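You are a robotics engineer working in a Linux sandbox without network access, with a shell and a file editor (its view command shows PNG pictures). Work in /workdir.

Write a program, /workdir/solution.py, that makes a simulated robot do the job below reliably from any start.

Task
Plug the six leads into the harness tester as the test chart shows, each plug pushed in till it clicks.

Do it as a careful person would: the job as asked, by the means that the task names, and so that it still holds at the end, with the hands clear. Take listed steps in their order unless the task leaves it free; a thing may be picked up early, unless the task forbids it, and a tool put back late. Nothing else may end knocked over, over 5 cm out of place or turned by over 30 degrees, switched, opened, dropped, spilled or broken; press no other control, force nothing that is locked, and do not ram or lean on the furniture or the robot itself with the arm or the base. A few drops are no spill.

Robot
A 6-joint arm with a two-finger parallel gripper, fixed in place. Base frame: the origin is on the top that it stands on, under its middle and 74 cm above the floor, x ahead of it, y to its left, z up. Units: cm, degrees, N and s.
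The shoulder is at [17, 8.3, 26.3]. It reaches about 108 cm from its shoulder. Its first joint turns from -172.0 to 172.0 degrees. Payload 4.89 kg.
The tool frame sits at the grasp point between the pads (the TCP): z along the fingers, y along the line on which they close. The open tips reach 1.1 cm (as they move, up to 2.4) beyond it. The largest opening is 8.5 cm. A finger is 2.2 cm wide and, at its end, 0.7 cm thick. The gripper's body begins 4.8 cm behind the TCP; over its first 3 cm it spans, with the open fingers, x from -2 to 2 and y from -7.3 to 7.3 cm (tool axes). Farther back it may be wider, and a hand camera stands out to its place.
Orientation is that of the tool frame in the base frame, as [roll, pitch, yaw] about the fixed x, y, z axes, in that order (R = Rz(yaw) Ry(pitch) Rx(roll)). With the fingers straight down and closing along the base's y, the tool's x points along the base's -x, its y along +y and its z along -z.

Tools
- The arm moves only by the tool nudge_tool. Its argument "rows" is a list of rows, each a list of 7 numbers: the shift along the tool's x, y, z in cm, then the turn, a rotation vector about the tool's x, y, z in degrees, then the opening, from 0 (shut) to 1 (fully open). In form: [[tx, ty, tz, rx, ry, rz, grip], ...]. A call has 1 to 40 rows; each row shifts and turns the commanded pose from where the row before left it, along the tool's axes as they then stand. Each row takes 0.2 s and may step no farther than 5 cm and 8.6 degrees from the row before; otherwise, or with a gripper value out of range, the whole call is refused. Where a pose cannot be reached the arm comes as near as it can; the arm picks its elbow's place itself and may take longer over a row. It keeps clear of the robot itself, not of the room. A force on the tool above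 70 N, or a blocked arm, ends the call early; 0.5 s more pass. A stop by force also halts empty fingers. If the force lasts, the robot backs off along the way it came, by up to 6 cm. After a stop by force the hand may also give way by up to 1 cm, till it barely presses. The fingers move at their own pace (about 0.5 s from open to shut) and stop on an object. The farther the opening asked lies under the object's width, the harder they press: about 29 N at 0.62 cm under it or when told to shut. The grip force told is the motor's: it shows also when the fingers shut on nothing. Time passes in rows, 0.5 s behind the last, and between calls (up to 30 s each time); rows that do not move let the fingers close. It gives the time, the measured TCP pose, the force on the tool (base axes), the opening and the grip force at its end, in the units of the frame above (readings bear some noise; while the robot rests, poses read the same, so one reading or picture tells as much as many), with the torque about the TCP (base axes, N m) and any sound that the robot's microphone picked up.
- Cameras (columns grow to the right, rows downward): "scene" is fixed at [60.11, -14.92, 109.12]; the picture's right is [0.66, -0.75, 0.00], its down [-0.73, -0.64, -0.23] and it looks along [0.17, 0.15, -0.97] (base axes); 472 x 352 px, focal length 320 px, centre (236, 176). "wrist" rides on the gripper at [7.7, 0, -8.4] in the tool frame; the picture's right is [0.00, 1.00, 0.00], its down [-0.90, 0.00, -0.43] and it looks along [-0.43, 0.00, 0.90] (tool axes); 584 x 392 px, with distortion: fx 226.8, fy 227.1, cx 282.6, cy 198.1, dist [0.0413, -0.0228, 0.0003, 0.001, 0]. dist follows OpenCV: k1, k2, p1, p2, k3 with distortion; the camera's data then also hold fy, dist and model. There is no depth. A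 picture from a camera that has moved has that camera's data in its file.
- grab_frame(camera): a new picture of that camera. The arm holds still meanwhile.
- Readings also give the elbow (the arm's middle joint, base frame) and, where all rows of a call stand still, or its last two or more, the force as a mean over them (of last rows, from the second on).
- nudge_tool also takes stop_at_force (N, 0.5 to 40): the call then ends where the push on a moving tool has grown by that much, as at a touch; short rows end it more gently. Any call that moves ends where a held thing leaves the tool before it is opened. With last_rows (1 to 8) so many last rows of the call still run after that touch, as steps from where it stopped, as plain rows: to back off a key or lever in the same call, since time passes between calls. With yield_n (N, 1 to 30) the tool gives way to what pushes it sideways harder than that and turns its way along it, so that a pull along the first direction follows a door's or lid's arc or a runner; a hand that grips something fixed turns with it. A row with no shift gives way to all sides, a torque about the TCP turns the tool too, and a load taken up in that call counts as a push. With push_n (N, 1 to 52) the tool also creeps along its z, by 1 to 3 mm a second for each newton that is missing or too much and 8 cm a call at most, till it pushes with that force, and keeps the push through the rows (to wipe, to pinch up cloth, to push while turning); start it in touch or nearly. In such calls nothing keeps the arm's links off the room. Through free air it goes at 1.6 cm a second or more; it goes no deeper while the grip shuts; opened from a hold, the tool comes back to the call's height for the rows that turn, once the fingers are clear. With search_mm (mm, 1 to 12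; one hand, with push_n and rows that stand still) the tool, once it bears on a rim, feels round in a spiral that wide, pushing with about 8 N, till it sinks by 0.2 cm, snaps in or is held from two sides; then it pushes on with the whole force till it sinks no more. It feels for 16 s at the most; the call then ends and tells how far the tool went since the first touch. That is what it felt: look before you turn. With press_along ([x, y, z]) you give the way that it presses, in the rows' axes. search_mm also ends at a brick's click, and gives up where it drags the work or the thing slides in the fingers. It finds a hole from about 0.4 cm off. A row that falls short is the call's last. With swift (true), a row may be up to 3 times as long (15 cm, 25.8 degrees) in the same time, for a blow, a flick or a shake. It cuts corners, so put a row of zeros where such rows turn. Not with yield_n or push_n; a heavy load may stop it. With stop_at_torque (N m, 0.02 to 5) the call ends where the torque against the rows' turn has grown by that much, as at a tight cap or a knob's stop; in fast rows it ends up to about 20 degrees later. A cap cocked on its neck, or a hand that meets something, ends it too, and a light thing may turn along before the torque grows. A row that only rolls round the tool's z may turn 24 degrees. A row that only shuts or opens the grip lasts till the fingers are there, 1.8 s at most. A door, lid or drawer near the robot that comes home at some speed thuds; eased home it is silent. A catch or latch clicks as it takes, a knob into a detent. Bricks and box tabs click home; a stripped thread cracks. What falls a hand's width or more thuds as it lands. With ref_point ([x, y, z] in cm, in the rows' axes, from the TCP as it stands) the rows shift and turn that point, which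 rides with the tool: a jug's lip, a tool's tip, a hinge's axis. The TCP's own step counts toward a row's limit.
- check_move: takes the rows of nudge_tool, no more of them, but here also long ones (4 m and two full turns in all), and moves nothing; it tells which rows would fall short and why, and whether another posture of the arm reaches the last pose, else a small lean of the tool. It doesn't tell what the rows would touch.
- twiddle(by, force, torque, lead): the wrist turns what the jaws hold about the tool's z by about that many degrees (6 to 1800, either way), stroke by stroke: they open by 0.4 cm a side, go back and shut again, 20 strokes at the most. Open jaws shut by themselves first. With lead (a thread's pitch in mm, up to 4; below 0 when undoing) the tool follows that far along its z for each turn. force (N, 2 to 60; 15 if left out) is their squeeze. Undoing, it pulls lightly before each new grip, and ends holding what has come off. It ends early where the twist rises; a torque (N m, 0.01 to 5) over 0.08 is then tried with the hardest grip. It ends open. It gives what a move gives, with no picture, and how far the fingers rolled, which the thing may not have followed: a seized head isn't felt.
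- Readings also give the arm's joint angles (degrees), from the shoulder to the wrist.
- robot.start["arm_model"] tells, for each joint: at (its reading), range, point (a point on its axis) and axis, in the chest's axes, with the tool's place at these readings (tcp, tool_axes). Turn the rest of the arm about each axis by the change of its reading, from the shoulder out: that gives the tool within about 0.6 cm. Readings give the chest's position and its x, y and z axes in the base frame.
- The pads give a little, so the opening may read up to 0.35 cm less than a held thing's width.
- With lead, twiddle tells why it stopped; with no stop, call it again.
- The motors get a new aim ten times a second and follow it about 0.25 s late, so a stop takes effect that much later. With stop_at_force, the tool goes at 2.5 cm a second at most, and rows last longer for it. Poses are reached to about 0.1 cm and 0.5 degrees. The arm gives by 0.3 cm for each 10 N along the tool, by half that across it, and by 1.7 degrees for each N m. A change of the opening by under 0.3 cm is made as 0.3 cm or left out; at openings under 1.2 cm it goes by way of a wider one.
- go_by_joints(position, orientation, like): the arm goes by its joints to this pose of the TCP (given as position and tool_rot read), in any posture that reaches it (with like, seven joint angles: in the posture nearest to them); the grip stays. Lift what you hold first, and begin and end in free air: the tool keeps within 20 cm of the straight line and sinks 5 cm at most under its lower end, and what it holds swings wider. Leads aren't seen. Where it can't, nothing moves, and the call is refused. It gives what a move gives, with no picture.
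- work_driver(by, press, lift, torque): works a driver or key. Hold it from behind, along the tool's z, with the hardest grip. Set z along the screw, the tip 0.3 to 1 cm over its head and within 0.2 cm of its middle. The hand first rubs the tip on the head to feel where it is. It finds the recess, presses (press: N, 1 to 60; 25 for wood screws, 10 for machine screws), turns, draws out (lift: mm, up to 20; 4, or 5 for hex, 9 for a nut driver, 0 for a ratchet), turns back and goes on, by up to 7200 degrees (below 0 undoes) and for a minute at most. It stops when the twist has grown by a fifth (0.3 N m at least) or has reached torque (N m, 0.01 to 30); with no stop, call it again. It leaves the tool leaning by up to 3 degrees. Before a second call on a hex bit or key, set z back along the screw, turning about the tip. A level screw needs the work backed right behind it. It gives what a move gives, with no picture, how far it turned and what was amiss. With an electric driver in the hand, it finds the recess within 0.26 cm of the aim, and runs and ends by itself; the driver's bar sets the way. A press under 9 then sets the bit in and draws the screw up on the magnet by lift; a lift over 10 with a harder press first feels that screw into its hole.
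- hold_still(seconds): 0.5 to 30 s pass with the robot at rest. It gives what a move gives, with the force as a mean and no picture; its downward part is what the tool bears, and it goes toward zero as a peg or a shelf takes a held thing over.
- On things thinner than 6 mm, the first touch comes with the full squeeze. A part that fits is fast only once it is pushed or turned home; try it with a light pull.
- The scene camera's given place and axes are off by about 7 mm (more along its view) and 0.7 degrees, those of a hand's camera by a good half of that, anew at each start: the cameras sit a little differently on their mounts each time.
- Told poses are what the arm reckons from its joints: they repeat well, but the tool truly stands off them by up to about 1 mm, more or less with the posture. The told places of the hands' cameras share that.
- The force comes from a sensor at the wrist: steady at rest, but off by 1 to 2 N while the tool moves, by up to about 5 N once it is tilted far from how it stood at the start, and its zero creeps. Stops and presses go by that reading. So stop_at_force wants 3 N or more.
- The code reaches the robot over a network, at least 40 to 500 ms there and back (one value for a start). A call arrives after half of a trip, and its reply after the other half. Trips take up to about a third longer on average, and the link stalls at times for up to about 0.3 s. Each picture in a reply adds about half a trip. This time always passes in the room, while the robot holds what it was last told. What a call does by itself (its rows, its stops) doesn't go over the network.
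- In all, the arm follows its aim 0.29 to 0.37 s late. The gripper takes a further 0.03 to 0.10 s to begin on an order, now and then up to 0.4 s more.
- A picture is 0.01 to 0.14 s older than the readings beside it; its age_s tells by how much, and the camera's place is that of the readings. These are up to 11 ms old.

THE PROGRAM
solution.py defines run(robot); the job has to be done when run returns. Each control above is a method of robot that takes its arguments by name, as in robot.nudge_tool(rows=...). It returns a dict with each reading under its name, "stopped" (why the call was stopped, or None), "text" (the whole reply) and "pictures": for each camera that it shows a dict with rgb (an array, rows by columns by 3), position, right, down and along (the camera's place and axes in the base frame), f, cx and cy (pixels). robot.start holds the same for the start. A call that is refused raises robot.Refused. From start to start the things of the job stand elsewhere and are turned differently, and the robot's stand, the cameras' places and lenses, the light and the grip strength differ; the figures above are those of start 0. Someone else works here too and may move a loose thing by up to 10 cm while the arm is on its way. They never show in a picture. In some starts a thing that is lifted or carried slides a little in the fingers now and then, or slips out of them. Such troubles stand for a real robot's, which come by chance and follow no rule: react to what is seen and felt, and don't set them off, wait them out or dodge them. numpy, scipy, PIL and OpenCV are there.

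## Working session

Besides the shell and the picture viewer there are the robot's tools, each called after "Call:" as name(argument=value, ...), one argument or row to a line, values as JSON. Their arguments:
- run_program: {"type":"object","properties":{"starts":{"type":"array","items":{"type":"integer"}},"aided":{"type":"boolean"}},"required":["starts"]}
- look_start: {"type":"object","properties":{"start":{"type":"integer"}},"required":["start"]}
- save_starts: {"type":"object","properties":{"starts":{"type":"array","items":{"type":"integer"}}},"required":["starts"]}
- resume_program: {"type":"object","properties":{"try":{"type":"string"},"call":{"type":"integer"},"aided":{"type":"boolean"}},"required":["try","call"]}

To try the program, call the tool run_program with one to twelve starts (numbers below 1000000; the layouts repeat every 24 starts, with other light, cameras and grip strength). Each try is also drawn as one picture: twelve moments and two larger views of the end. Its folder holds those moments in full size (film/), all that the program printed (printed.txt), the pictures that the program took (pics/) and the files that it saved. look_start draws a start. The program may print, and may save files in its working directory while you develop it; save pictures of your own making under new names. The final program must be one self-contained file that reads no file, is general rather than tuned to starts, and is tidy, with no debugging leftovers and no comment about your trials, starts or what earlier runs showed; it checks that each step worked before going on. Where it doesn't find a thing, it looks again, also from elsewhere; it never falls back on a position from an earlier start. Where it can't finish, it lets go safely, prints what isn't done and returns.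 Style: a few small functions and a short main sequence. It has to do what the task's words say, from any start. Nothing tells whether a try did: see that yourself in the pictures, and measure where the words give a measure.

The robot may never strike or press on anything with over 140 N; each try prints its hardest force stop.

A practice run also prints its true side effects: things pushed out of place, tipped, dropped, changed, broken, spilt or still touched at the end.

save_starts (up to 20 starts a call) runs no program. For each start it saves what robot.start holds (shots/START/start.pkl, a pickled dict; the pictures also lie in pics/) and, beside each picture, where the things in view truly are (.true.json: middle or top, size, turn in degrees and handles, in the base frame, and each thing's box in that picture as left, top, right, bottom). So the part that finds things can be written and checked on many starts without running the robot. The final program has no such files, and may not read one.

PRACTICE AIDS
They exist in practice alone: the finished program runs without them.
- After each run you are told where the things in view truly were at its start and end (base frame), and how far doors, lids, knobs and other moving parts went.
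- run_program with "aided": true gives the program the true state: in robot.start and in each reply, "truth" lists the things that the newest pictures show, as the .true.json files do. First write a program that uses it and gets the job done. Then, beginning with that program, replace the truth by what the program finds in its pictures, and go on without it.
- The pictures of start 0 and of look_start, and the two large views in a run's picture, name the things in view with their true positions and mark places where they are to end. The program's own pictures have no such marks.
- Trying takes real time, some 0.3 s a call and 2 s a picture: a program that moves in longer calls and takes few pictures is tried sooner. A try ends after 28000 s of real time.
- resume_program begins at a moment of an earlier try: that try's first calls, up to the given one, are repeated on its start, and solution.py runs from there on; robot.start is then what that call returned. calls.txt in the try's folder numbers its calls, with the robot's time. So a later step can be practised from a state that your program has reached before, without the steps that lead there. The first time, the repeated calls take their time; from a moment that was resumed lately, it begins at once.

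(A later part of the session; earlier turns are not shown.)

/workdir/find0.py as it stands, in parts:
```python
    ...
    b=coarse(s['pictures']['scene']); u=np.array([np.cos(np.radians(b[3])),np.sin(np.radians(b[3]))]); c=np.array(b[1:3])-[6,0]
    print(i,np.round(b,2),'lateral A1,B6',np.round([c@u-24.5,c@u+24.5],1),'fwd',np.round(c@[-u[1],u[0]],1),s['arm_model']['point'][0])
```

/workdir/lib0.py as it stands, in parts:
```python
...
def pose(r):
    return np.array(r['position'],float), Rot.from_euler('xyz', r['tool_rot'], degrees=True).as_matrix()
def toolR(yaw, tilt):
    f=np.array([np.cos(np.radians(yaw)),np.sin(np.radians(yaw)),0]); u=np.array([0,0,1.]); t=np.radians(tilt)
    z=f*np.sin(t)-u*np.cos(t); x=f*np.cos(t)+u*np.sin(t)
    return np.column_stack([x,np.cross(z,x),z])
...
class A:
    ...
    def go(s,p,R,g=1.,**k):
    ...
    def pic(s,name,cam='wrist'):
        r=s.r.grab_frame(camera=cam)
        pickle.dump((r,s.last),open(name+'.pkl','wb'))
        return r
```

```bash
cd /workdir
cat lib0.py > solution.py; cat >> solution.py <<'E'
def run(robot):
    a=A(robot)
    def tr(n,col):
        r=a.pic(n); print('   ',n,a.last['grip_width'],[(t['centre'],t.get('yaw'),t.get('tilt'),t['foot_top_z']) for t in r['truth'] if col+' plug' in t['name']])
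    def brief(r): print('   ',r['position'],r['tool_rot'],r['wrist_force'],r['torque'],[l for l in r['text'].split('\n') if l.startswith(('heard','stopped','the tool went'))])
    a.go([60,-10,35],toolR(180,0))
    for col,c,yaw,su,T,droll,back in (('white',(57.2,4.3),14,-24.5,30,8,.6),('red',(79.6,13.5),27,3.5,5,10,3.5),('orange',(72,11.9),-28,-3.5,10,8,.8),('blue',(50.3,2.8),-9,-16.1,30,0,.6)):
        Q=Rot.from_euler('y',-droll,degrees=True).as_matrix()@toolR(90,T)
        R=Rot.from_euler('z',yaw,degrees=True).as_matrix()@Q; f=np.array([-np.sin(np.radians(yaw)),np.cos(np.radians(yaw)),0])
        c=np.array([*c,0.]); low=2.4*R[:,2]-1.1*R[:,0]
        sd=np.cross(f,[0,0,1])
        p=c-back*f+[0,0,.2+1.9*abs(R[2,1])]-low
        p=p+sd*((c+[0,0,.8]-p)@R[:,1])/(sd@R[:,1])
        g=(2.7 if back<2 else 1.6)/8.5
        a.go(p+[0,0,9],R,g=g); a.go(p,R,g=g)
        a.last=robot.nudge_tool(rows=[[0,0,0,0,0,0,0]]); p,R=pose(a.last); tr(col+'g',col)
        off=R.T@(p-(c+[0,0,.8]+2.3*f))
        a.go(p+[0,0,7],R,g=0)
        R=Q
        s=np.array([76.08+su,19.445,4.65])
        a.go(s+[0,-4,1]+R@off,R,g=0); a.go(s+[0,-.6,0]+R@off,R,g=0); tr(col+'0',col)
        r=a.go(s+[0,1.5,0]+R@off,R,g=0,stop_at_force=5,step=.15); brief(r); tr(col+'1',col)
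        r=a.go(s+[0,1.8,0]+R@off,R,g=0,stop_at_force=20,step=.1); brief(r); tr(col+'2',col)
        r=a.last=robot.nudge_tool(rows=[[0,0,0,0,0,0,3/8.5]])
        p,R=pose(r); a.go(p+[0,-3,6],R,g=3/8.5); tr(col+'4',col)
E

```

```text
(no output)
```

Call:
run_program(
  starts=[0],
  aided=true,
)

```text
start 0: the program ran to its end; ended at 95 s after 61 calls; force stops 0; side effects: none; picture: runs/009_start0/film.png
truly, at the start (base frame, cm): red lead middle [87.7, 4.2, 0.3]; red plug middle [79.6, 13.5, 0.8], turned 27.0 degrees; red plug middle [84.5, 16.2, 0.8], turned 28.0 degrees; blue lead middle [45.6, -8.7, 0.3]; blue plug middle [44.7, 3.7, 0.8], turned -9.0 degrees; blue plug middle [50.3, 2.8, 0.8], turned -9.0 degrees; yellow lead middle [100.0, -0.8, 0.3]; yellow plug middle [102.4, 11.4, 0.8], turned -24.0 degrees; yellow plug middle [107.5, 9.1, 0.8], turned -24.0 degrees; white lead middle [62.9, -6.7, 0.3]; white plug middle [57.2, 4.3, 0.8], turned 14.0 degrees; white plug middle [62.7, 5.7, 0.8], turned 14.0 degrees; orange lead middle [68.0, 1.7, 0.3]; orange plug middle [67.0, 14.6, 0.8], turned -28.0 degrees; orange plug middle [72.0, 11.9, 0.8], turned -28.0 degrees; black lead middle [90.7, -3.2, 0.4]
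truly, at the end (base frame, cm): red lead middle [84.9, 5.2, 0.3]; red plug middle [79.0, 17.1, 0.8], turned 17.0 degrees; red plug middle [84.5, 16.3, 0.8], turned 27.0 degrees; blue lead middle [56.0, 3.3, 1.2]; blue plug middle [42.3, 7.9, 0.8], turned 48.0 degrees; blue plug middle [59.9, 18.1, 4.6], turned 0.0 degrees; yellow lead middle [100.0, -0.8, 0.3]; yellow plug middle [102.4, 11.4, 0.8], turned -24.0 degrees; yellow plug middle [107.5, 9.1, 0.8], turned -24.0 degrees; white lead middle [54.7, 3.5, 1.7]; white plug middle [51.6, 17.6, 4.6], turned 2.0 degrees; white plug middle [66.0, 10.8, 0.9], turned -29.0 degrees; orange lead middle [74.9, 7.4, 1.3]; orange plug middle [66.8, 17.1, 0.8], turned 10.0 degrees; orange plug middle [72.5, 18.1, 4.6], turned 0.0 degrees; black lead middle [89.7, -3.1, 0.4]
1  0.07] [-0.14 -0.24  0.05] None [] F [0.3, -0.2, -0.4] g 2.76 0.0 t 72.3 [-31.3, 13.3, 0.0, 133.1, 134.3, 62.5, 64.6]
go [50.17  1.96  2.83] err [-0.07 -0.01 -0.05] [-0.03  0.44 -0.05] None [] F [0.0, -0.7, 0.0] g 2.76 0.1 t 74.0 [-31.2, 28.8, 0.0, 134.7, 151.0, 62.7, 64.9]
    blueg 1.89 [([44.7, 3.7, 0.8], -9.0, 90, [0.0, 1.6]), ([50.2, 2.8, 0.8], -9.0, 91, [0.0, 1.6])]
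go [50.1   1.95  9.81] err [ 0.04 -0.07 -0.01] [-0.01 -0.09 -0.05] None [] F [0.2, -0.4, -1.1] g 1.89 28.6 t 77.5 [-31.2, 16.7, 0.0, 133.6, 137.8, 62.7, 64.9]
go [59.91 12.27  7.65] err [-0.1   0.1   0.15] [ 0.1  -0.09  0.35] None [] F [0.0, -0.6, -0.9] g 1.89 28.8 t 80.2 [-14.1, 29.8, 0.0, 117.6, 139.2, 60.9, 73.3]
go [59.91 15.67  6.65] err [ 0.09  0.03 -0.15] [ 0.1  -0.09 -0.15] None [] F [0.0, -0.7, -0.5] g 1.89 28.6 t 82.3 [-10.6, 32.1, 0.0, 117.5, 143.6, 60.4, 77.9]
    blue0 1.89 [([42.5, 7.7, 0.8], 43.0, 90, [0.0, 1.6]), ([60.0, 16.5, 4.5], 0.0, 91, [3.7, 5.4])]
go [59.91 17.77  6.65] err [ 0.01 -1.26 -0.05] [-0.2  0.  -0.2] stopped in row 9: the force on the tool changed by as much as was asked; the commanded pose now lies on the row's line, as far along as the tool got [] F [0.0, -1.5, -0.9] g 1.89 28.4 t 85.6 [-9.6, 32.1, 0.0, 117.5, 144.3, 60.7, 79.2]
    [59.92, 16.51, 6.6] [-180.0, -29.8, 89.8] [0.0, -1.5, -0.9] [0.13, 0.04, 0.05] ["stopped in row 9: the force on the tool changed by as much as was asked; the commanded pose now lies on the row's line, as far along as the tool got"]
    blue1 1.89 [([42.4, 7.8, 0.8], 45.0, 90, [0.0, 1.6]), ([59.9, 17.4, 4.6], 0.0, 90, [3.8, 5.4])]
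go [59.91 18.07  6.65] err [ 0.04 -0.82 -0.06] [-0.5   0.26  0.25] stopped in row 16: the force on the tool changed by as much as was asked; the commanded pose now lies on the row's line, as far along as the tool got [] F [0.2, -3.1, -0.8] g 1.89 29.1 t 90.4 [-8.6, 32.2, 0.0, 117.0, 144.0, 60.9, 79.8]
    [59.95, 17.25, 6.59] [-179.7, -29.5, 90.1] [0.2, -3.1, -0.8] [0.02, 0.0, 0.03] ['heard: snap', "stopped in row 16: the force on the tool changed by as much as was asked; the commanded pose now lies on the row's line, as far along as the tool got"]
    blue2 1.89 [([42.3, 7.9, 0.8], 48.0, 90, [0.0, 1.6]), ([59.9, 18.1, 4.6], 0.0, 90, [3.8, 5.4])]
go [59.95 14.28 12.61] err [-0.09 -0.    0.04] [ 0.   -0.09 -0.05] None [] F [0.2, -0.5, -0.6] g 3.0 0.0 t 93.9 [-12.1, 24.2, 0.0, 116.3, 133.3, 60.6, 75.8]
    blue4 3.0 [([42.3, 7.9, 0.8], 48.0, 90, [0.0, 1.6]), ([59.9, 18.1, 4.6], 0.0, 90, [3.8, 5.4])]
```

```bash
cd /workdir; D=$(ls -d runs/*_start0 | tail -1); echo $D; grep '^    ' $D/printed.txt | sed 's/; the commanded pose[^"]*//; s/the force on the tool changed by as much as was asked/force/' | cut -c1-250; python3 -c "
import pickle,cv2,numpy as np
ims=[]
for n in ['whiteg','white0','redg','red0','orangeg','orange0','blueg','blue0']:
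    r,l=pickle.load(open(f'$D/{n}.pkl','rb'))
    ims.append(cv2.resize(r['pictures']['wrist']['rgb'][160:340,210:330,::-1],None,fx=2,fy=2,interpolation=cv2.INTER_CUBIC))
cv2.imwrite('tmp/a.png',np.hstack(ims))
"
```

```text
runs/009_start0
    whiteg 1.96 [([57.1, 4.3, 0.8], 16.0, 90, [0.0, 1.7]), ([62.7, 5.7, 0.8], 14.0, 90, [0.0, 1.6])]
    white0 1.96 [([51.6, 16.5, 4.6], 1.0, 90, [3.8, 5.5]), ([63.1, 7.1, 0.8], -26.0, 90, [0.0, 1.6])]
    [51.3, 16.53, 6.93] [170.9, -29.7, 94.3] [-0.2, -1.6, -0.7] [0.1, 0.0, 0.04] ["stopped in row 9: force"]
    white1 1.96 [([51.6, 17.4, 4.6], 1.0, 90, [3.8, 5.4]), ([63.1, 7.1, 0.8], -26.0, 90, [0.0, 1.6])]
    [51.3, 16.75, 6.95] [171.0, -29.2, 94.5] [-0.1, -1.6, -0.7] [0.02, 0.04, 0.05] ["stopped in row 13: force"]
    white2 1.96 [([51.6, 17.6, 4.6], 2.0, 89, [3.8, 5.5]), ([63.1, 7.1, 0.8], -26.0, 90, [0.0, 1.6])]
    white4 3.04 [([51.6, 17.6, 4.6], 2.0, 90, [3.8, 5.5]), ([63.1, 7.1, 0.8], -26.0, 90, [0.0, 1.6])]
    redg 0.81 [([79.6, 13.5, 0.9], 26.0, 91, [0.0, 1.8]), ([84.5, 16.2, 0.8], 28.0, 90, [0.0, 1.6])]
    red0 0.81 [([79.6, 16.6, 4.7], -1.0, 91, [3.7, 5.6]), ([84.5, 16.2, 0.8], 28.0, 90, [0.0, 1.6])]
    [79.22, 14.45, 6.85] [169.7, -5.1, 91.0] [0.3, -1.4, -0.7] [0.03, 0.03, 0.02] ["stopped in row 8: force"]
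    red1 0.81 [([79.6, 17.2, 4.7], 0.0, 92, [3.7, 5.7]), ([84.5, 16.3, 0.8], 28.0, 90, [0.0, 1.6])]
    [79.24, 14.52, 6.84] [170.2, -4.5, 90.4] [0.1, -1.6, -1.2] [0.0, 0.02, 0.02] ["stopped in row 11: force"]
    red2 0.75 [([79.6, 17.2, 4.7], -1.0, 95, [3.6, 5.8]), ([84.5, 16.3, 0.8], 28.0, 90, [0.0, 1.6])]
    red4 3.04 [([79.0, 17.1, 0.8], 17.0, 90, [0.0, 1.6]), ([84.5, 16.3, 0.8], 27.0, 90, [0.0, 1.6])]
    orangeg 2.0 [([67.1, 14.6, 0.8], -25.0, 90, [0.0, 1.6]), ([71.9, 12.0, 0.8], -27.0, 90, [0.0, 1.6])]
    orange0 2.0 [([67.1, 14.7, 0.8], -14.0, 90, [0.0, 1.6]), ([72.5, 16.5, 4.6], 1.0, 91, [3.8, 5.5])]
    [72.28, 17.18, 6.7] [171.7, -9.9, 91.2] [-0.1, -1.5, -0.7] [0.07, 0.06, 0.06] ["stopped in row 9: force"]
    orange1 2.0 [([67.1, 14.7, 0.8], -14.0, 90, [0.0, 1.6]), ([72.5, 17.4, 4.6], 1.0, 91, [3.8, 5.4])]
    [72.27, 17.89, 6.73] [172.2, -9.5, 91.0] [0.2, -2.9, -1.1] [0.03, 0.04, -0.01] ['heard: snap', "stopped in row 16: force"]
    orange2 2.0 [([67.1, 14.7, 0.8], -13.0, 90, [0.0, 1.6]), ([72.5, 18.1, 4.6], 0.0, 90, [3.8, 5.4])]
    orange4 3.04 [([67.1, 14.7, 0.8], -13.0, 90, [0.0, 1.6]), ([72.5, 18.1, 4.6], 0.0, 90, [3.8, 5.4])]
    blueg 1.89 [([44.7, 3.7, 0.8], -9.0, 90, [0.0, 1.6]), ([50.2, 2.8, 0.8], -9.0, 91, [0.0, 1.6])]
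    blue0 1.89 [([42.5, 7.7, 0.8], 43.0, 90, [0.0, 1.6]), ([60.0, 16.5, 4.5], 0.0, 91, [3.7, 5.4])]
    [59.92, 16.51, 6.6] [-180.0, -29.8, 89.8] [0.0, -1.5, -0.9] [0.13, 0.04, 0.05] ["stopped in row 9: force"]
    blue1 1.89 [([42.4, 7.8, 0.8], 45.0, 90, [0.0, 1.6]), ([59.9, 17.4, 4.6], 0.0, 90, [3.8, 5.4])]
    [59.95, 17.25, 6.59] [-179.7, -29.5, 90.1] [0.2, -3.1, -0.8] [0.02, 0.0, 0.03] ['heard: snap', "stopped in row 16: force"]
    blue2 1.89 [([42.3, 7.9, 0.8], 48.0, 90, [0.0, 1.6]), ([59.9, 18.1, 4.6], 0.0, 90, [3.8, 5.4])]
    blue4 3.0 [([42.3, 7.9, 0.8], 48.0, 90, [0.0, 1.6]), ([59.9, 18.1, 4.6], 0.0, 90, [3.8, 5.4])]
```

View /workdir/tmp/a.png

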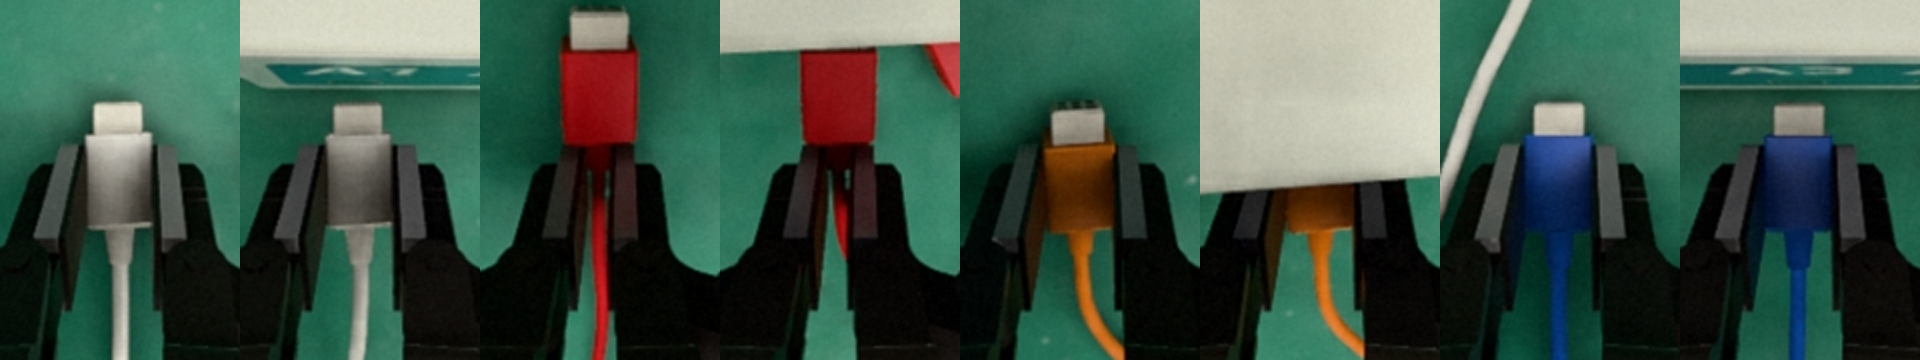

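```bash
cd /workdir
cat > p1_base.py <<'E'
"""Plug six leads into the harness tester as its test chart shows.

Lengths are in cm, angles in degrees. Work is planned in the tester's frame: its origin is on the
bench under the middle of the socket face, x runs from A1 to B6, y into the tester and z up.
"""
import itertools
from dataclasses import dataclass, field

import cv2
import numpy as np
from scipy.ndimage import map_coordinates
from scipy.optimize import least_squares
from scipy.spatial.transform import Rotation

CHART = {"red": ("A1", "B2"), "blue": ("A2", "B1"), "yellow": ("A3", "B4"),
         "white": ("A4", "B5"), "orange": ("A5", "B6"), "black": ("A6", "B3")}

# The tester: its case, the two blue panels on its face and the sockets.
CASE_HALF, CASE_DEPTH, CASE_TOP = 28.0, 9.0, 10.3
PANEL_X, PANEL_Z = (1.3, 26.7), (2.46, 9.26)
SOCKET_FIRST, SOCKET_PITCH, SOCKET_Z = 3.5, 4.2, 4.65

# A plug, from its middle: y points to the nose.
BODY = ((-0.96, 0.96), (-1.2, 1.4), (-0.8, 0.8))
NOSE = ((-0.7, 0.7), (1.4, 2.25), (-0.5, 0.5))
LYING_Z, SEATED_Y = 0.8, -1.42

# The arm and its hand.
UPPER_ARM, FOREARM, SIDE_STEP, WRIST_STEP, HAND_LENGTH = 42.5, 39.2, 13.4, 10.0, 24.2
FULL_OPEN, TIP, PAD_HALF = 8.5, 2.4, 1.1
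UP = np.array([0.0, 0.0, 1.0])


class Trouble(Exception):
    """A step did not work."""


# ---------------------------------------------------------------- geometry

def turn(axes, angles):
    return Rotation.from_euler(axes, angles, degrees=True).as_matrix()


def wrap(angle):
    return (angle + 180.0) % 360.0 - 180.0


FINGERS_DOWN = np.array([[0.0, 1.0, 0.0], [1.0, 0.0, 0.0], [0.0, 0.0, -1.0]])


def hand_axes(angles):
    """Tool axes for (heading, roll, tilt); at zero the fingers hang down, camera toward the tester."""
    return turn("ZYX", angles) @ FINGERS_DOWN


def hand_angles(axes):
    return Rotation.from_matrix(axes @ FINGERS_DOWN.T).as_euler("ZYX", degrees=True)


def socket_place(name):
    number = int(name[1])
    side, steps = (-1, 6 - number) if name[0] == "A" else (1, number - 1)
    return np.array([side * (SOCKET_FIRST + SOCKET_PITCH * steps), 0.0, SOCKET_Z])


@dataclass
class View:
    """A picture with its camera's place and axes (right, down, along) in some frame."""
    picture: dict
    place: np.ndarray
    axes: np.ndarray

    @classmethod
    def of(cls, picture, tester=(0, 0, 0), mount=(0,) * 6):
        """The view in the frame of a tester at (x, y, yaw), with the camera mount's error taken out."""
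        axes = np.column_stack([picture["right"], picture["down"], picture["along"]])
        place = picture["position"] + axes @ mount[:3] - [tester[0], tester[1], 0]
        back = turn("z", -tester[2])
        return cls(picture, back @ place, back @ axes @ Rotation.from_rotvec(mount[3:], degrees=True).as_matrix())

    def pixels(self, points):
        pic = self.picture
        local = (points - self.place) @ self.axes
        x, y = np.moveaxis(local[..., :2] / np.maximum(local[..., 2:], 1e-3), -1, 0).clip(-3, 3)
        k1, k2, p1, p2, _ = pic.get("dist", np.zeros(5))
        r2 = np.minimum(x * x + y * y, 2.8)
        gain = 1 + k1 * r2 + k2 * r2 * r2
        return np.stack([pic["f"] * (x * gain + 2 * p1 * x * y + p2 * (r2 + 2 * x * x)) + pic["cx"],
                         pic.get("fy", pic["f"]) * (y * gain + p1 * (r2 + 2 * y * y) + 2 * p2 * x * y) + pic["cy"]], -1)

    def sees(self, points, border=6):
        pixels = self.pixels(points)
        size = np.array(self.picture["rgb"].shape[1::-1])
        return ((pixels > border) & (pixels < size - border)).all(-1)

    def flatten(self, image, xs, ys, z):
        """The image as it falls on the level plane at height z."""
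        x, y = np.meshgrid(xs, ys)
        pixels = self.pixels(np.stack([x, y, np.full_like(x, z)], -1)).astype(np.float32)
        return cv2.remap(image, pixels[..., 0], pixels[..., 1], cv2.INTER_LINEAR)


# ---------------------------------------------------------------- the arm

class Arm:
    """Moves and pictures in the tester's frame."""

    def __init__(self, robot):
        self.robot = robot
        self.reply = robot.start
        self.tester = np.zeros(3)
        self.mount = np.zeros(6)
        self.white = np.full(3, 180.0)
        self.opening = FULL_OPEN
        self.shoulder = np.add(robot.start["chest position"], robot.start["arm_model"]["point"][0])

    def pose(self):
        back = turn("z", -self.tester[2])
        place = back @ (np.array(self.reply["position"]) - [*self.tester[:2], 0])
        return place, hand_angles(back @ turn("xyz", self.reply["tool_rot"]))

    def in_reach(self, place, angles, margin=0.25):
        """Whether the arm takes this pose in its working posture, neither stretched nor folded too far."""
        forth = turn("z", self.tester[2])
        axes = forth @ hand_axes(angles)
        wrist = forth @ place + [*self.tester[:2], 0] - HAND_LENGTH * axes[:, 2] - self.shoulder
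        radius = np.hypot(*wrist[:2])
        if radius < 2 * SIDE_STEP:
            return False
        swing = np.arctan2(wrist[1], wrist[0]) - np.arcsin(SIDE_STEP / radius)
        side = np.array([-np.sin(swing), np.cos(swing), 0.0])
        link = np.cross(axes[:, 2], side)
        link /= np.linalg.norm(link)
        span = np.linalg.norm(wrist - SIDE_STEP * side - WRIST_STEP * link)
        last_joint = np.degrees(np.arctan2(link @ axes[:, 1], -link @ axes[:, 0]))
        unwound = np.degrees(swing) + 90 - self.tester[2] - angles[0]
        return 17.5 < span < UPPER_ARM + FOREARM - margin and abs(unwound + wrap(-last_joint - unwound)) < 168

    def rows(self, path, step=4.0, swing=7.0):
        """Rows that lead from the present pose through the (place, angles) poses of a path."""
        place, angles = self.pose()
        rows = []
        for goal, goal_angles in path:
            shift, change = np.subtract(goal, place), np.subtract(goal_angles, angles)
            count = int(np.ceil(max(np.linalg.norm(shift) / step, np.abs(change).sum() / swing, 1e-6)))
            for _ in range(count):
                axes = hand_axes(angles)
                place, angles = place + shift / count, angles + change / count
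                spin = Rotation.from_matrix(axes.T @ hand_axes(angles)).as_rotvec(degrees=True)
                rows.append([*(axes.T @ shift / count).tolist(), *spin.tolist(), self.opening / FULL_OPEN])
        return rows

    def can_follow(self, path):
        return "would fall short" not in self.robot.check_move(rows=self.rows(path, 8.0, 16.0)[:40])["text"]

    def move(self, *path, step=4.0, force=None):
        """Follow a path. With a force limit, say whether it got through; else it has to get there."""
        rows = self.rows(path, step)
        limit = {"stop_at_force": force} if force else {}
        for first in range(0, len(rows), 40):
            self.reply = self.robot.nudge_tool(rows=rows[first:first + 40], **limit)
            if self.reply["stopped"]:
                if force:
                    return False
                raise Trouble("the arm was stopped: " + self.reply["stopped"])
        place, angles = self.pose()
        if np.linalg.norm(place - path[-1][0]) > 0.8 or np.abs(angles - path[-1][1]).max() > 3:
            raise Trouble("the arm fell short of a pose")
        return True

    def shift(self, offset, **options):
        place, angles = self.pose()
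        return self.move((place + offset, angles), **options)

    def grip(self, opening):
        self.opening = opening
        self.reply = self.robot.nudge_tool(rows=[[0, 0, 0, 0, 0, 0, opening / FULL_OPEN]])
        return self.reply["grip_width"]

    def picture(self, camera="wrist"):
        return self.robot.grab_frame(camera=camera)["pictures"][camera]

    def look(self):
        return View.of(self.picture(), self.tester, self.mount)


E
cat > p2_tester.py <<'E'
# ---------------------------------------------------------------- finding the tester

def spot_tester(view, xs, ys, yaws):
    """The best (score, pose) for a pale case top over blue panels, with green bench before them."""
    rgb = view.picture["rgb"].astype(np.float32) + 8
    red, green, blue = np.moveaxis(rgb, -1, 0)
    pale = np.float32((rgb.min(2) > 0.72 * rgb.max(2)) & (green > 90))
    bench = np.float32((green > 1.35 * red) & (green > 1.05 * blue))
    panel = np.float32((blue > 1.25 * red) & (blue > 0.97 * green))
    top = view.flatten(pale - bench - panel, xs, ys, CASE_TOP)
    floor = view.flatten(bench - pale, xs, ys, 0.0)
    face = view.flatten(panel, xs, ys, 4.0) + view.flatten(panel, xs, ys, 6.0)
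    parts = ((top, 1.0, (0, CASE_HALF), (0, CASE_DEPTH)), (top, -0.3, (CASE_HALF + 1, CASE_HALF + 4), (0, CASE_DEPTH)),
             (floor, 0.5, (0, CASE_HALF), (-8, -1)), (face, 0.7, PANEL_X, (-0.6, 0.6)))
    grid = np.stack(np.meshgrid(*[np.arange(-34.0, 35.0)] * 2), -1)
    best = (-np.inf, None)
    for yaw in yaws:
        x, y = np.moveaxis(grid @ turn("z", yaw)[:2, :2], -1, 0)
        score = 0
        for image, weight, (x0, x1), (y0, y1) in parts:
            kernel = np.float32((abs(x) >= x0) & (abs(x) <= x1) & (y >= y0) & (y <= y1))
            score = score + weight * cv2.filter2D(image, -1, kernel / kernel.sum(), borderType=cv2.BORDER_CONSTANT)
        row, column = np.unravel_index(score.argmax(), score.shape)
        if score[row, column] > best[0]:
            best = (score[row, column], np.array([xs[column], ys[row], yaw]))
    return best


def search_tester(picture, near=None):
    """The tester's rough pose in the base frame, or None."""
    view = View.of(picture)
    if near is None:
        span = np.arange(-130.0, 130.0)
        near = spot_tester(view, span, span, np.arange(-60.0, 300.0, 6.0))[1]
    span = np.arange(-45.0, 46.0)
    score, pose = spot_tester(view, near[0] + span, near[1] + span, near[2] + np.arange(-8.0, 8.5))
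    return np.array([*pose[:2], wrap(pose[2])]) if score > 1.7 else None


def panel_outline():
    """Points on the outlines of the blue panels, and their outward normals."""
    marks = []
    for side in (-1, 1):
        for x in np.linspace(PANEL_X[0] + 0.8, PANEL_X[1] - 0.8, 24):
            marks += [(side * x, 0, PANEL_Z[0], 0, 0, -1), (side * x, 0, PANEL_Z[1], 0, 0, 1)]
        for z in np.linspace(PANEL_Z[0] + 0.7, PANEL_Z[1] - 0.7, 10):
            marks += [(side * PANEL_X[0], 0, z, -side, 0, 0), (side * PANEL_X[1], 0, z, side, 0, 0)]
    return np.hsplit(np.array(marks, float), 2)


def panel_edges(view, reach):
    """Where the outline truly lies in a view: its points, their pixels and the edges' normals."""
    points, outward = panel_outline()
    pixels = view.pixels(points)
    normals = (view.pixels(points + 0.05 * np.cross(outward, [0, 1, 0])) - pixels)[:, ::-1] * [1, -1]
    normals /= np.linalg.norm(normals, axis=1, keepdims=True) + 1e-9
    scale = (normals * (view.pixels(points + 0.05 * outward) - pixels)).sum(1) / 0.05
    normals *= np.sign(scale)[:, None]
    steps = np.arange(-reach, reach + 0.01, 0.1)
    line = pixels[:, None] + steps[:, None] * normals[:, None]
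    red = cv2.GaussianBlur(view.picture["rgb"][..., 0].astype(np.float32), (0, 0), 0.7 if reach < 5 else 1.5)
    rise = np.gradient(map_coordinates(red, [line[..., 1], line[..., 0]], order=3, mode="nearest"), 0.1, axis=1)
    good = (rise.max(1) > 8) & (abs(scale) > 2.5) & view.sees(points, 8)
    return points[good], (pixels + steps[rise.argmax(1), None] * normals)[good], normals[good]


def fit_tester(arm, pictures):
    """Fit the tester's pose and the camera mount's error to the panel outlines; gives the share that fits."""
    guess = np.r_[arm.tester, arm.mount]
    for reach in (12, 8, 4, 2):
        edges = [panel_edges(View.of(p, guess[:3], guess[3:]), reach) for p in pictures]

        def misses(x):
            off = [((View.of(p, x[:3], x[3:]).pixels(points) - pixels) * normals).sum(1)
                   for p, (points, pixels, normals) in zip(pictures, edges)]
            return np.concatenate(off + [x[3:]])

        fit = least_squares(misses, guess, loss="cauchy", f_scale=reach / 4)
        guess = fit.x
    arm.tester, arm.mount = guess[:3], guess[3:]
    return (abs(fit.fun) < 1).sum() / max(len(fit.fun), 60 * len(pictures))


def rough_tester(arm):
    """Look for the tester with the scene camera and the hand's camera, turning the hand between looks."""
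    pictures = list(arm.robot.start["pictures"].values())
    for heading in (45, 0, -45, 135, 180, None):
        for picture in pictures:
            pose = search_tester(picture)
            if pose is not None:
                return pose
        if heading is not None:
            place = arm.pose()[0]
            arm.move(([*place[:2], 45.0], (heading, 0, 20)))
            pictures = [arm.picture("scene"), arm.picture()]
    raise Trouble("the tester was not found")


def calibrate(arm):
    """Measure the tester and the camera's mount from several views of the socket face."""
    arm.tester = rough_tester(arm)
    place, angles = arm.pose()
    arm.move(([np.clip(place[0], -15, 10), min(place[1], -18), place[2]], angles), ([0, -24, 22], (0, 0, 50)))
    pictures = [arm.picture()]
    pose = search_tester(pictures[0], arm.tester)
    if pose is not None:
        arm.tester = pose
    if fit_tester(arm, pictures) < 0.5:
        raise Trouble("the tester's face was not recognised")
    top = np.array([[x, 2.0, CASE_TOP] for x in range(-24, 25)])
    columns, rows = View.of(pictures[0], arm.tester, arm.mount).pixels(top).round().astype(int).T
    arm.white = np.median(pictures[0]["rgb"][rows, columns], axis=0)
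    for pose in (([-12, -13, 9], (-30, 0, 55)), ([-16, -12, 8], (0, 0, 25)), ([-2, -12, 8], (35, 0, 35)),
                 ([2, -13, 8], (0, 0, 65)), ([8, -12, 8], (-35, 0, 35)), ([18, -12, 8], (0, 0, 25))):
        if arm.in_reach(*pose) and arm.can_follow([pose]):
            arm.move(pose)
            pictures.append(arm.picture())
            share = fit_tester(arm, pictures)
    if len(pictures) < 4 or share < 0.7:
        raise Trouble("the tester could not be measured")


E
cat > dev.py <<'E'


# ---------------------------------------------------------------- dev only
import pickle, time
class Proxy:
    def __init__(s, robot):
        s._r = robot; s.start = robot.start; s.Refused = robot.Refused; s.n = 0; s.truth = None; s.arm = None; s.calls = 0
    def __getattr__(s, name):
        f = getattr(s._r, name)
        def call(**k):
            r = f(**k); s.calls += 1
            if name == 'grab_frame':
                s.n += 1; s.truth = r.get('truth'); a = s.arm
                pickle.dump(dict(pic=r['pictures'][k['camera']], truth=s.truth, tester=a.tester, mount=a.mount, white=a.white,
                                 reply={x: a.reply[x] for x in ('position', 'tool_rot', 'grip_width', 'clock')}, call=s.calls), open(f'f{s.n:03d}.pkl', 'wb'))
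            return r
        return call
_init = Arm.__init__
def _init2(self, robot):
    _init(self, robot); robot.arm = self
Arm.__init__ = _init2
E
cat p1_base.py p2_tester.py dev.py > solution.py; cat >> solution.py <<'E'
def run(robot):
    t0=time.time(); robot=Proxy(robot); arm=Arm(robot)
    _fit=fit_tester
    def ft(a,p):
        s=_fit(a,p); print(round(s,2),a.tester.round(2),a.mount.round(2),a.reply['joint angles']); return s
    globals()['fit_tester']=ft
    calibrate(arm); print('white',arm.white,time.time()-t0)
    arm.opening=3.0
    for pose in (([17,-16,18],(0,0,28)),([-17,-16,18],(0,0,28)),([-20,-12,9],(20,0,20)),([-5,-10,9],(0,0,20)),([6,-10,9],(-20,0,20)),([16,-12,9],(-30,0,25))):
        if arm.in_reach(*pose): arm.move(pose); arm.look()
    bad=0
    rng=np.random.default_rng(0)
    arm.move(([0,-16,12],(0,0,20)))
    for i in range(14):
        pose=(np.array([rng.choice([-1,1])*rng.uniform(20,42),rng.uniform(-22,-3),3]),np.array([rng.uniform(-110,110),rng.uniform(-8,8),rng.uniform(5,50)]))
        a=arm.in_reach(*pose); r=robot.check_move(rows=arm.rows([pose],8,16))['text']
        if a!=('short' not in r): print('reach',pose[0].round(1),pose[1].round(0),a,r[:120])
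    print('done',time.time()-t0)
E
```

```text
(no output)
```

Call:
run_program(
  starts=[8,19],
  aided=true,
)

```text
start 8: the program ran to its end; ended at 30 s after 42 calls; force stops 0; side effects: none; picture: runs/010_start8/film.png
truly, at the start (base frame, cm): red lead middle [51.8, -3.5, 0.4]; red plug middle [46.1, -14.5, 0.8], turned 139.0 degrees; red plug middle [41.9, -10.9, 0.8], turned 139.0 degrees; blue lead middle [73.7, -41.4, 0.3]; blue plug middle [70.6, -53.4, 0.8], turned 152.0 degrees; blue plug middle [65.6, -50.8, 0.8], turned 152.0 degrees; yellow lead middle [41.2, 20.7, 0.3]; yellow plug middle [36.9, 9.1, 0.8], turned 146.0 degrees; yellow plug middle [32.2, 12.2, 0.8], turned 146.0 degrees; white lead middle [74.4, -12.7, 0.4]; white plug middle [71.9, -24.8, 0.8], turned 155.0 degrees; white plug middle [66.8, -22.5, 0.9], turned 157.0 degrees; orange lead middle [62.7, -18.9, 0.3]; orange plug middle [52.6, -26.2, 0.8], turned 113.0 degrees; orange plug middle [50.4, -21.1, 0.8], turned 113.0 degrees; black lead middle [51.4, 1.1, 0.4]
truly, at the end (base frame, cm): red lead middle [51.8, -3.5, 0.4]; red plug middle [46.1, -14.5, 0.8], turned 139.0 degrees; red plug middle [41.9, -10.9, 0.8], turned 139.0 degrees; blue lead middle [73.7, -41.4, 0.3]; yellow lead middle [41.2, 20.7, 0.3]; yellow plug middle [36.9, 9.1, 0.8], turned 146.0 degrees; yellow plug middle [32.2, 12.2, 0.8], turned 146.0 degrees; white lead middle [74.4, -12.7, 0.4]; white plug middle [71.9, -24.8, 0.8], turned 155.0 degrees; white plug middle [66.8, -22.5, 0.9], turned 157.0 degrees; orange lead middle [62.7, -18.9, 0.3]; orange plug middle [52.6, -26.2, 0.8], turned 113.0 degrees; orange plug middle [50.4, -21.1, 0.8], turned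 113.0 degrees; black lead middle [51.4, 1.1, 0.4]; black plug middle [39.5, -3.8, 0.8], turned 103.0 degrees; black plug middle [39.8, 0.7, 0.8], turned 109.0 degrees
0.99 [ 45.45 -23.45 134.83] [-0.    0.01  0.02 -1.04 -0.45  0.12] [-6.3, 34.5, 0.0, 82.4, 80.2, 126.4, -38.7]
0.99 [ 45.66 -22.83 138.19] [ 1.64  0.6  -0.1  -0.8  -1.72 -2.92] [-23.0, 58.0, 0.0, 59.9, 69.4, 120.2, -23.7]
1.0 [ 45.44 -23.7  135.1 ] [-0.12  0.21  0.24 -0.43 -0.48 -0.11] [-25.5, 42.1, 0.0, 90.8, 125.6, 114.2, -72.1]
1.0 [ 45.47 -23.68 135.07] [-0.11  0.23  0.23 -0.45 -0.51 -0.1 ] [-10.1, 44.7, 0.0, 96.2, 90.9, 138.3, -32.0]
1.0 [ 45.46 -23.7  135.11] [-0.11  0.21  0.25 -0.45 -0.51 -0.14] [-21.0, 30.1, 0.0, 110.1, 109.0, 107.1, -26.1]
1.0 [ 45.46 -23.7  135.11] [-0.11  0.21  0.25 -0.44 -0.52 -0.14] [-11.7, 16.9, 0.0, 134.9, 137.4, 110.9, -54.3]
white [244. 235. 212.] 10.538357257843018
reach [-37.3 -17.5   3. ] [83. -7. 20.] False every row is in reach
done 17.811539888381958

start 19: the program ran to its end; ended at 43 s after 47 calls; force stops 0; side effects: none; picture: runs/010_start19/film.png
truly, at the start (base frame, cm): red lead middle [30.4, 59.6, 0.3]; red plug middle [18.9, 55.0, 0.8], turned 99.0 degrees; red plug middle [18.0, 60.5, 0.8], turned 99.0 degrees; blue lead middle [41.7, 16.7, 0.4]; blue plug middle [29.4, 17.7, 0.8], turned 72.0 degrees; blue plug middle [31.0, 23.1, 0.9], turned 72.0 degrees; yellow lead middle [34.8, 88.2, 0.3]; yellow plug middle [24.4, 81.4, 0.8], turned 110.0 degrees; yellow plug middle [22.5, 86.7, 0.8], turned 110.0 degrees; white lead middle [29.9, 23.0, 0.3]; white plug middle [17.6, 21.7, 0.8], turned 83.0 degrees; white plug middle [18.3, 27.2, 0.8], turned 83.0 degrees; orange lead middle [40.0, 47.7, 0.3]; orange plug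 middle [27.9, 45.1, 0.8], turned 89.0 degrees; orange plug middle [28.0, 50.7, 0.8], turned 89.0 degrees; black lead middle [34.0, 67.7, 0.3]
truly, at the end (base frame, cm): red lead middle [30.4, 59.6, 0.3]; red plug middle [18.9, 55.0, 0.8], turned 99.0 degrees; red plug middle [18.0, 60.5, 0.8], turned 99.0 degrees; blue lead middle [41.7, 16.7, 0.4]; blue plug middle [29.4, 17.7, 0.8], turned 72.0 degrees; blue plug middle [31.0, 23.1, 0.9], turned 72.0 degrees; yellow lead middle [34.8, 88.2, 0.3]; yellow plug middle [24.4, 81.4, 0.8], turned 110.0 degrees; white lead middle [29.9, 23.0, 0.3]; white plug middle [17.6, 21.7, 0.8], turned 83.0 degrees; white plug middle [18.3, 27.2, 0.8], turned 83.0 degrees; orange lead middle [40.0, 47.7, 0.3]; orange plug middle [27.9, 45.1, 0.8], turned 89.0 degrees; orange plug middle [28.0, 50.7, 0.8], turned 89.0 degrees; black lead middle [34.0, 67.7, 0.3]; black plug middle [21.7, 66.2, 0.8], turned 84.0 degrees
1.0 [15.46 50.64 89.59] [ 0.   -0.1  -0.28 -0.18 -0.1   0.04] [38.6, 48.0, 0.0, 57.2, 61.6, 62.5, 25.5]
1.0 [15.47 51.01 90.  ] [ 0.48 -0.01 -0.17  0.01 -0.19 -0.3 ] [20.0, 28.1, 0.0, 122.1, 107.8, 51.1, 34.5]
1.0 [15.43 51.02 89.91] [ 0.42 -0.05 -0.16 -0.01 -0.11 -0.22] [31.2, 19.9, 0.0, 126.6, 124.5, 77.2, 29.0]
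1.0 [15.44 50.98 89.97] [ 0.4  -0.01 -0.16  0.05 -0.13 -0.27] [48.4, 38.8, 0.0, 92.6, 97.1, 82.5, 11.0]
1.0 [15.45 50.98 89.99] [ 0.41  0.   -0.16  0.05 -0.14 -0.27] [38.8, 51.4, 0.0, 80.0, 72.7, 55.5, 19.2]
1.0 [15.43 50.99 90.05] [ 0.44  0.01 -0.15  0.09 -0.18 -0.33] [44.5, 36.8, 0.0, 105.9, 135.4, 55.6, 77.3]
1.0 [15.43 50.99 90.05] [ 0.43  0.01 -0.15  0.09 -0.17 -0.33] [55.1, 49.2, 0.0, 74.0, 108.3, 69.7, 52.3]
white [252. 253. 234.] 13.625914335250854
reach [ 25.9 -21.2   3. ] [-106.    5.   46.] False every row is in reach
reach [ 27.9 -11.1   3. ] [-39.   2.  20.] False every row is in reach
reach [29.9 -6.9  3. ] [-59.  -7.  23.] False every row is in reach
reach [ 40.7 -15.1   3. ] [-87.   2.  47.] False every row is in reach
done 22.167041778564453
```

```bash
cd /workdir; sed -i 's/wrap(-last_joint - unwound)/wrap(last_joint - unwound)/' p1_base.py solution.py
sed -i 's/return np.concatenate(off + \[x\[3:\]\])/return np.concatenate(off + [0.3 * x[3:]] * 25)/; s/return (abs(fit.fun) < 1).sum() \/ max(len(fit.fun), 60 \* len(pictures))/off = fit.fun[:-6 * 25]\n    return (abs(off) < 1).sum() \/ max(len(off), 60 * len(pictures))/' p2_tester.py solution.py
sed -i 's/s=_fit(a,p); print(.*); return s/s=_fit(a,p); len(p) in (2,7) and print(round(s,2),a.tester.round(2),a.mount.round(2)); return s/; s/range(14)/range(10)/; s/default_rng(0)/default_rng(int(abs(robot.start["position"][0])*100))/' solution.py
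```

```text
(no output)
```

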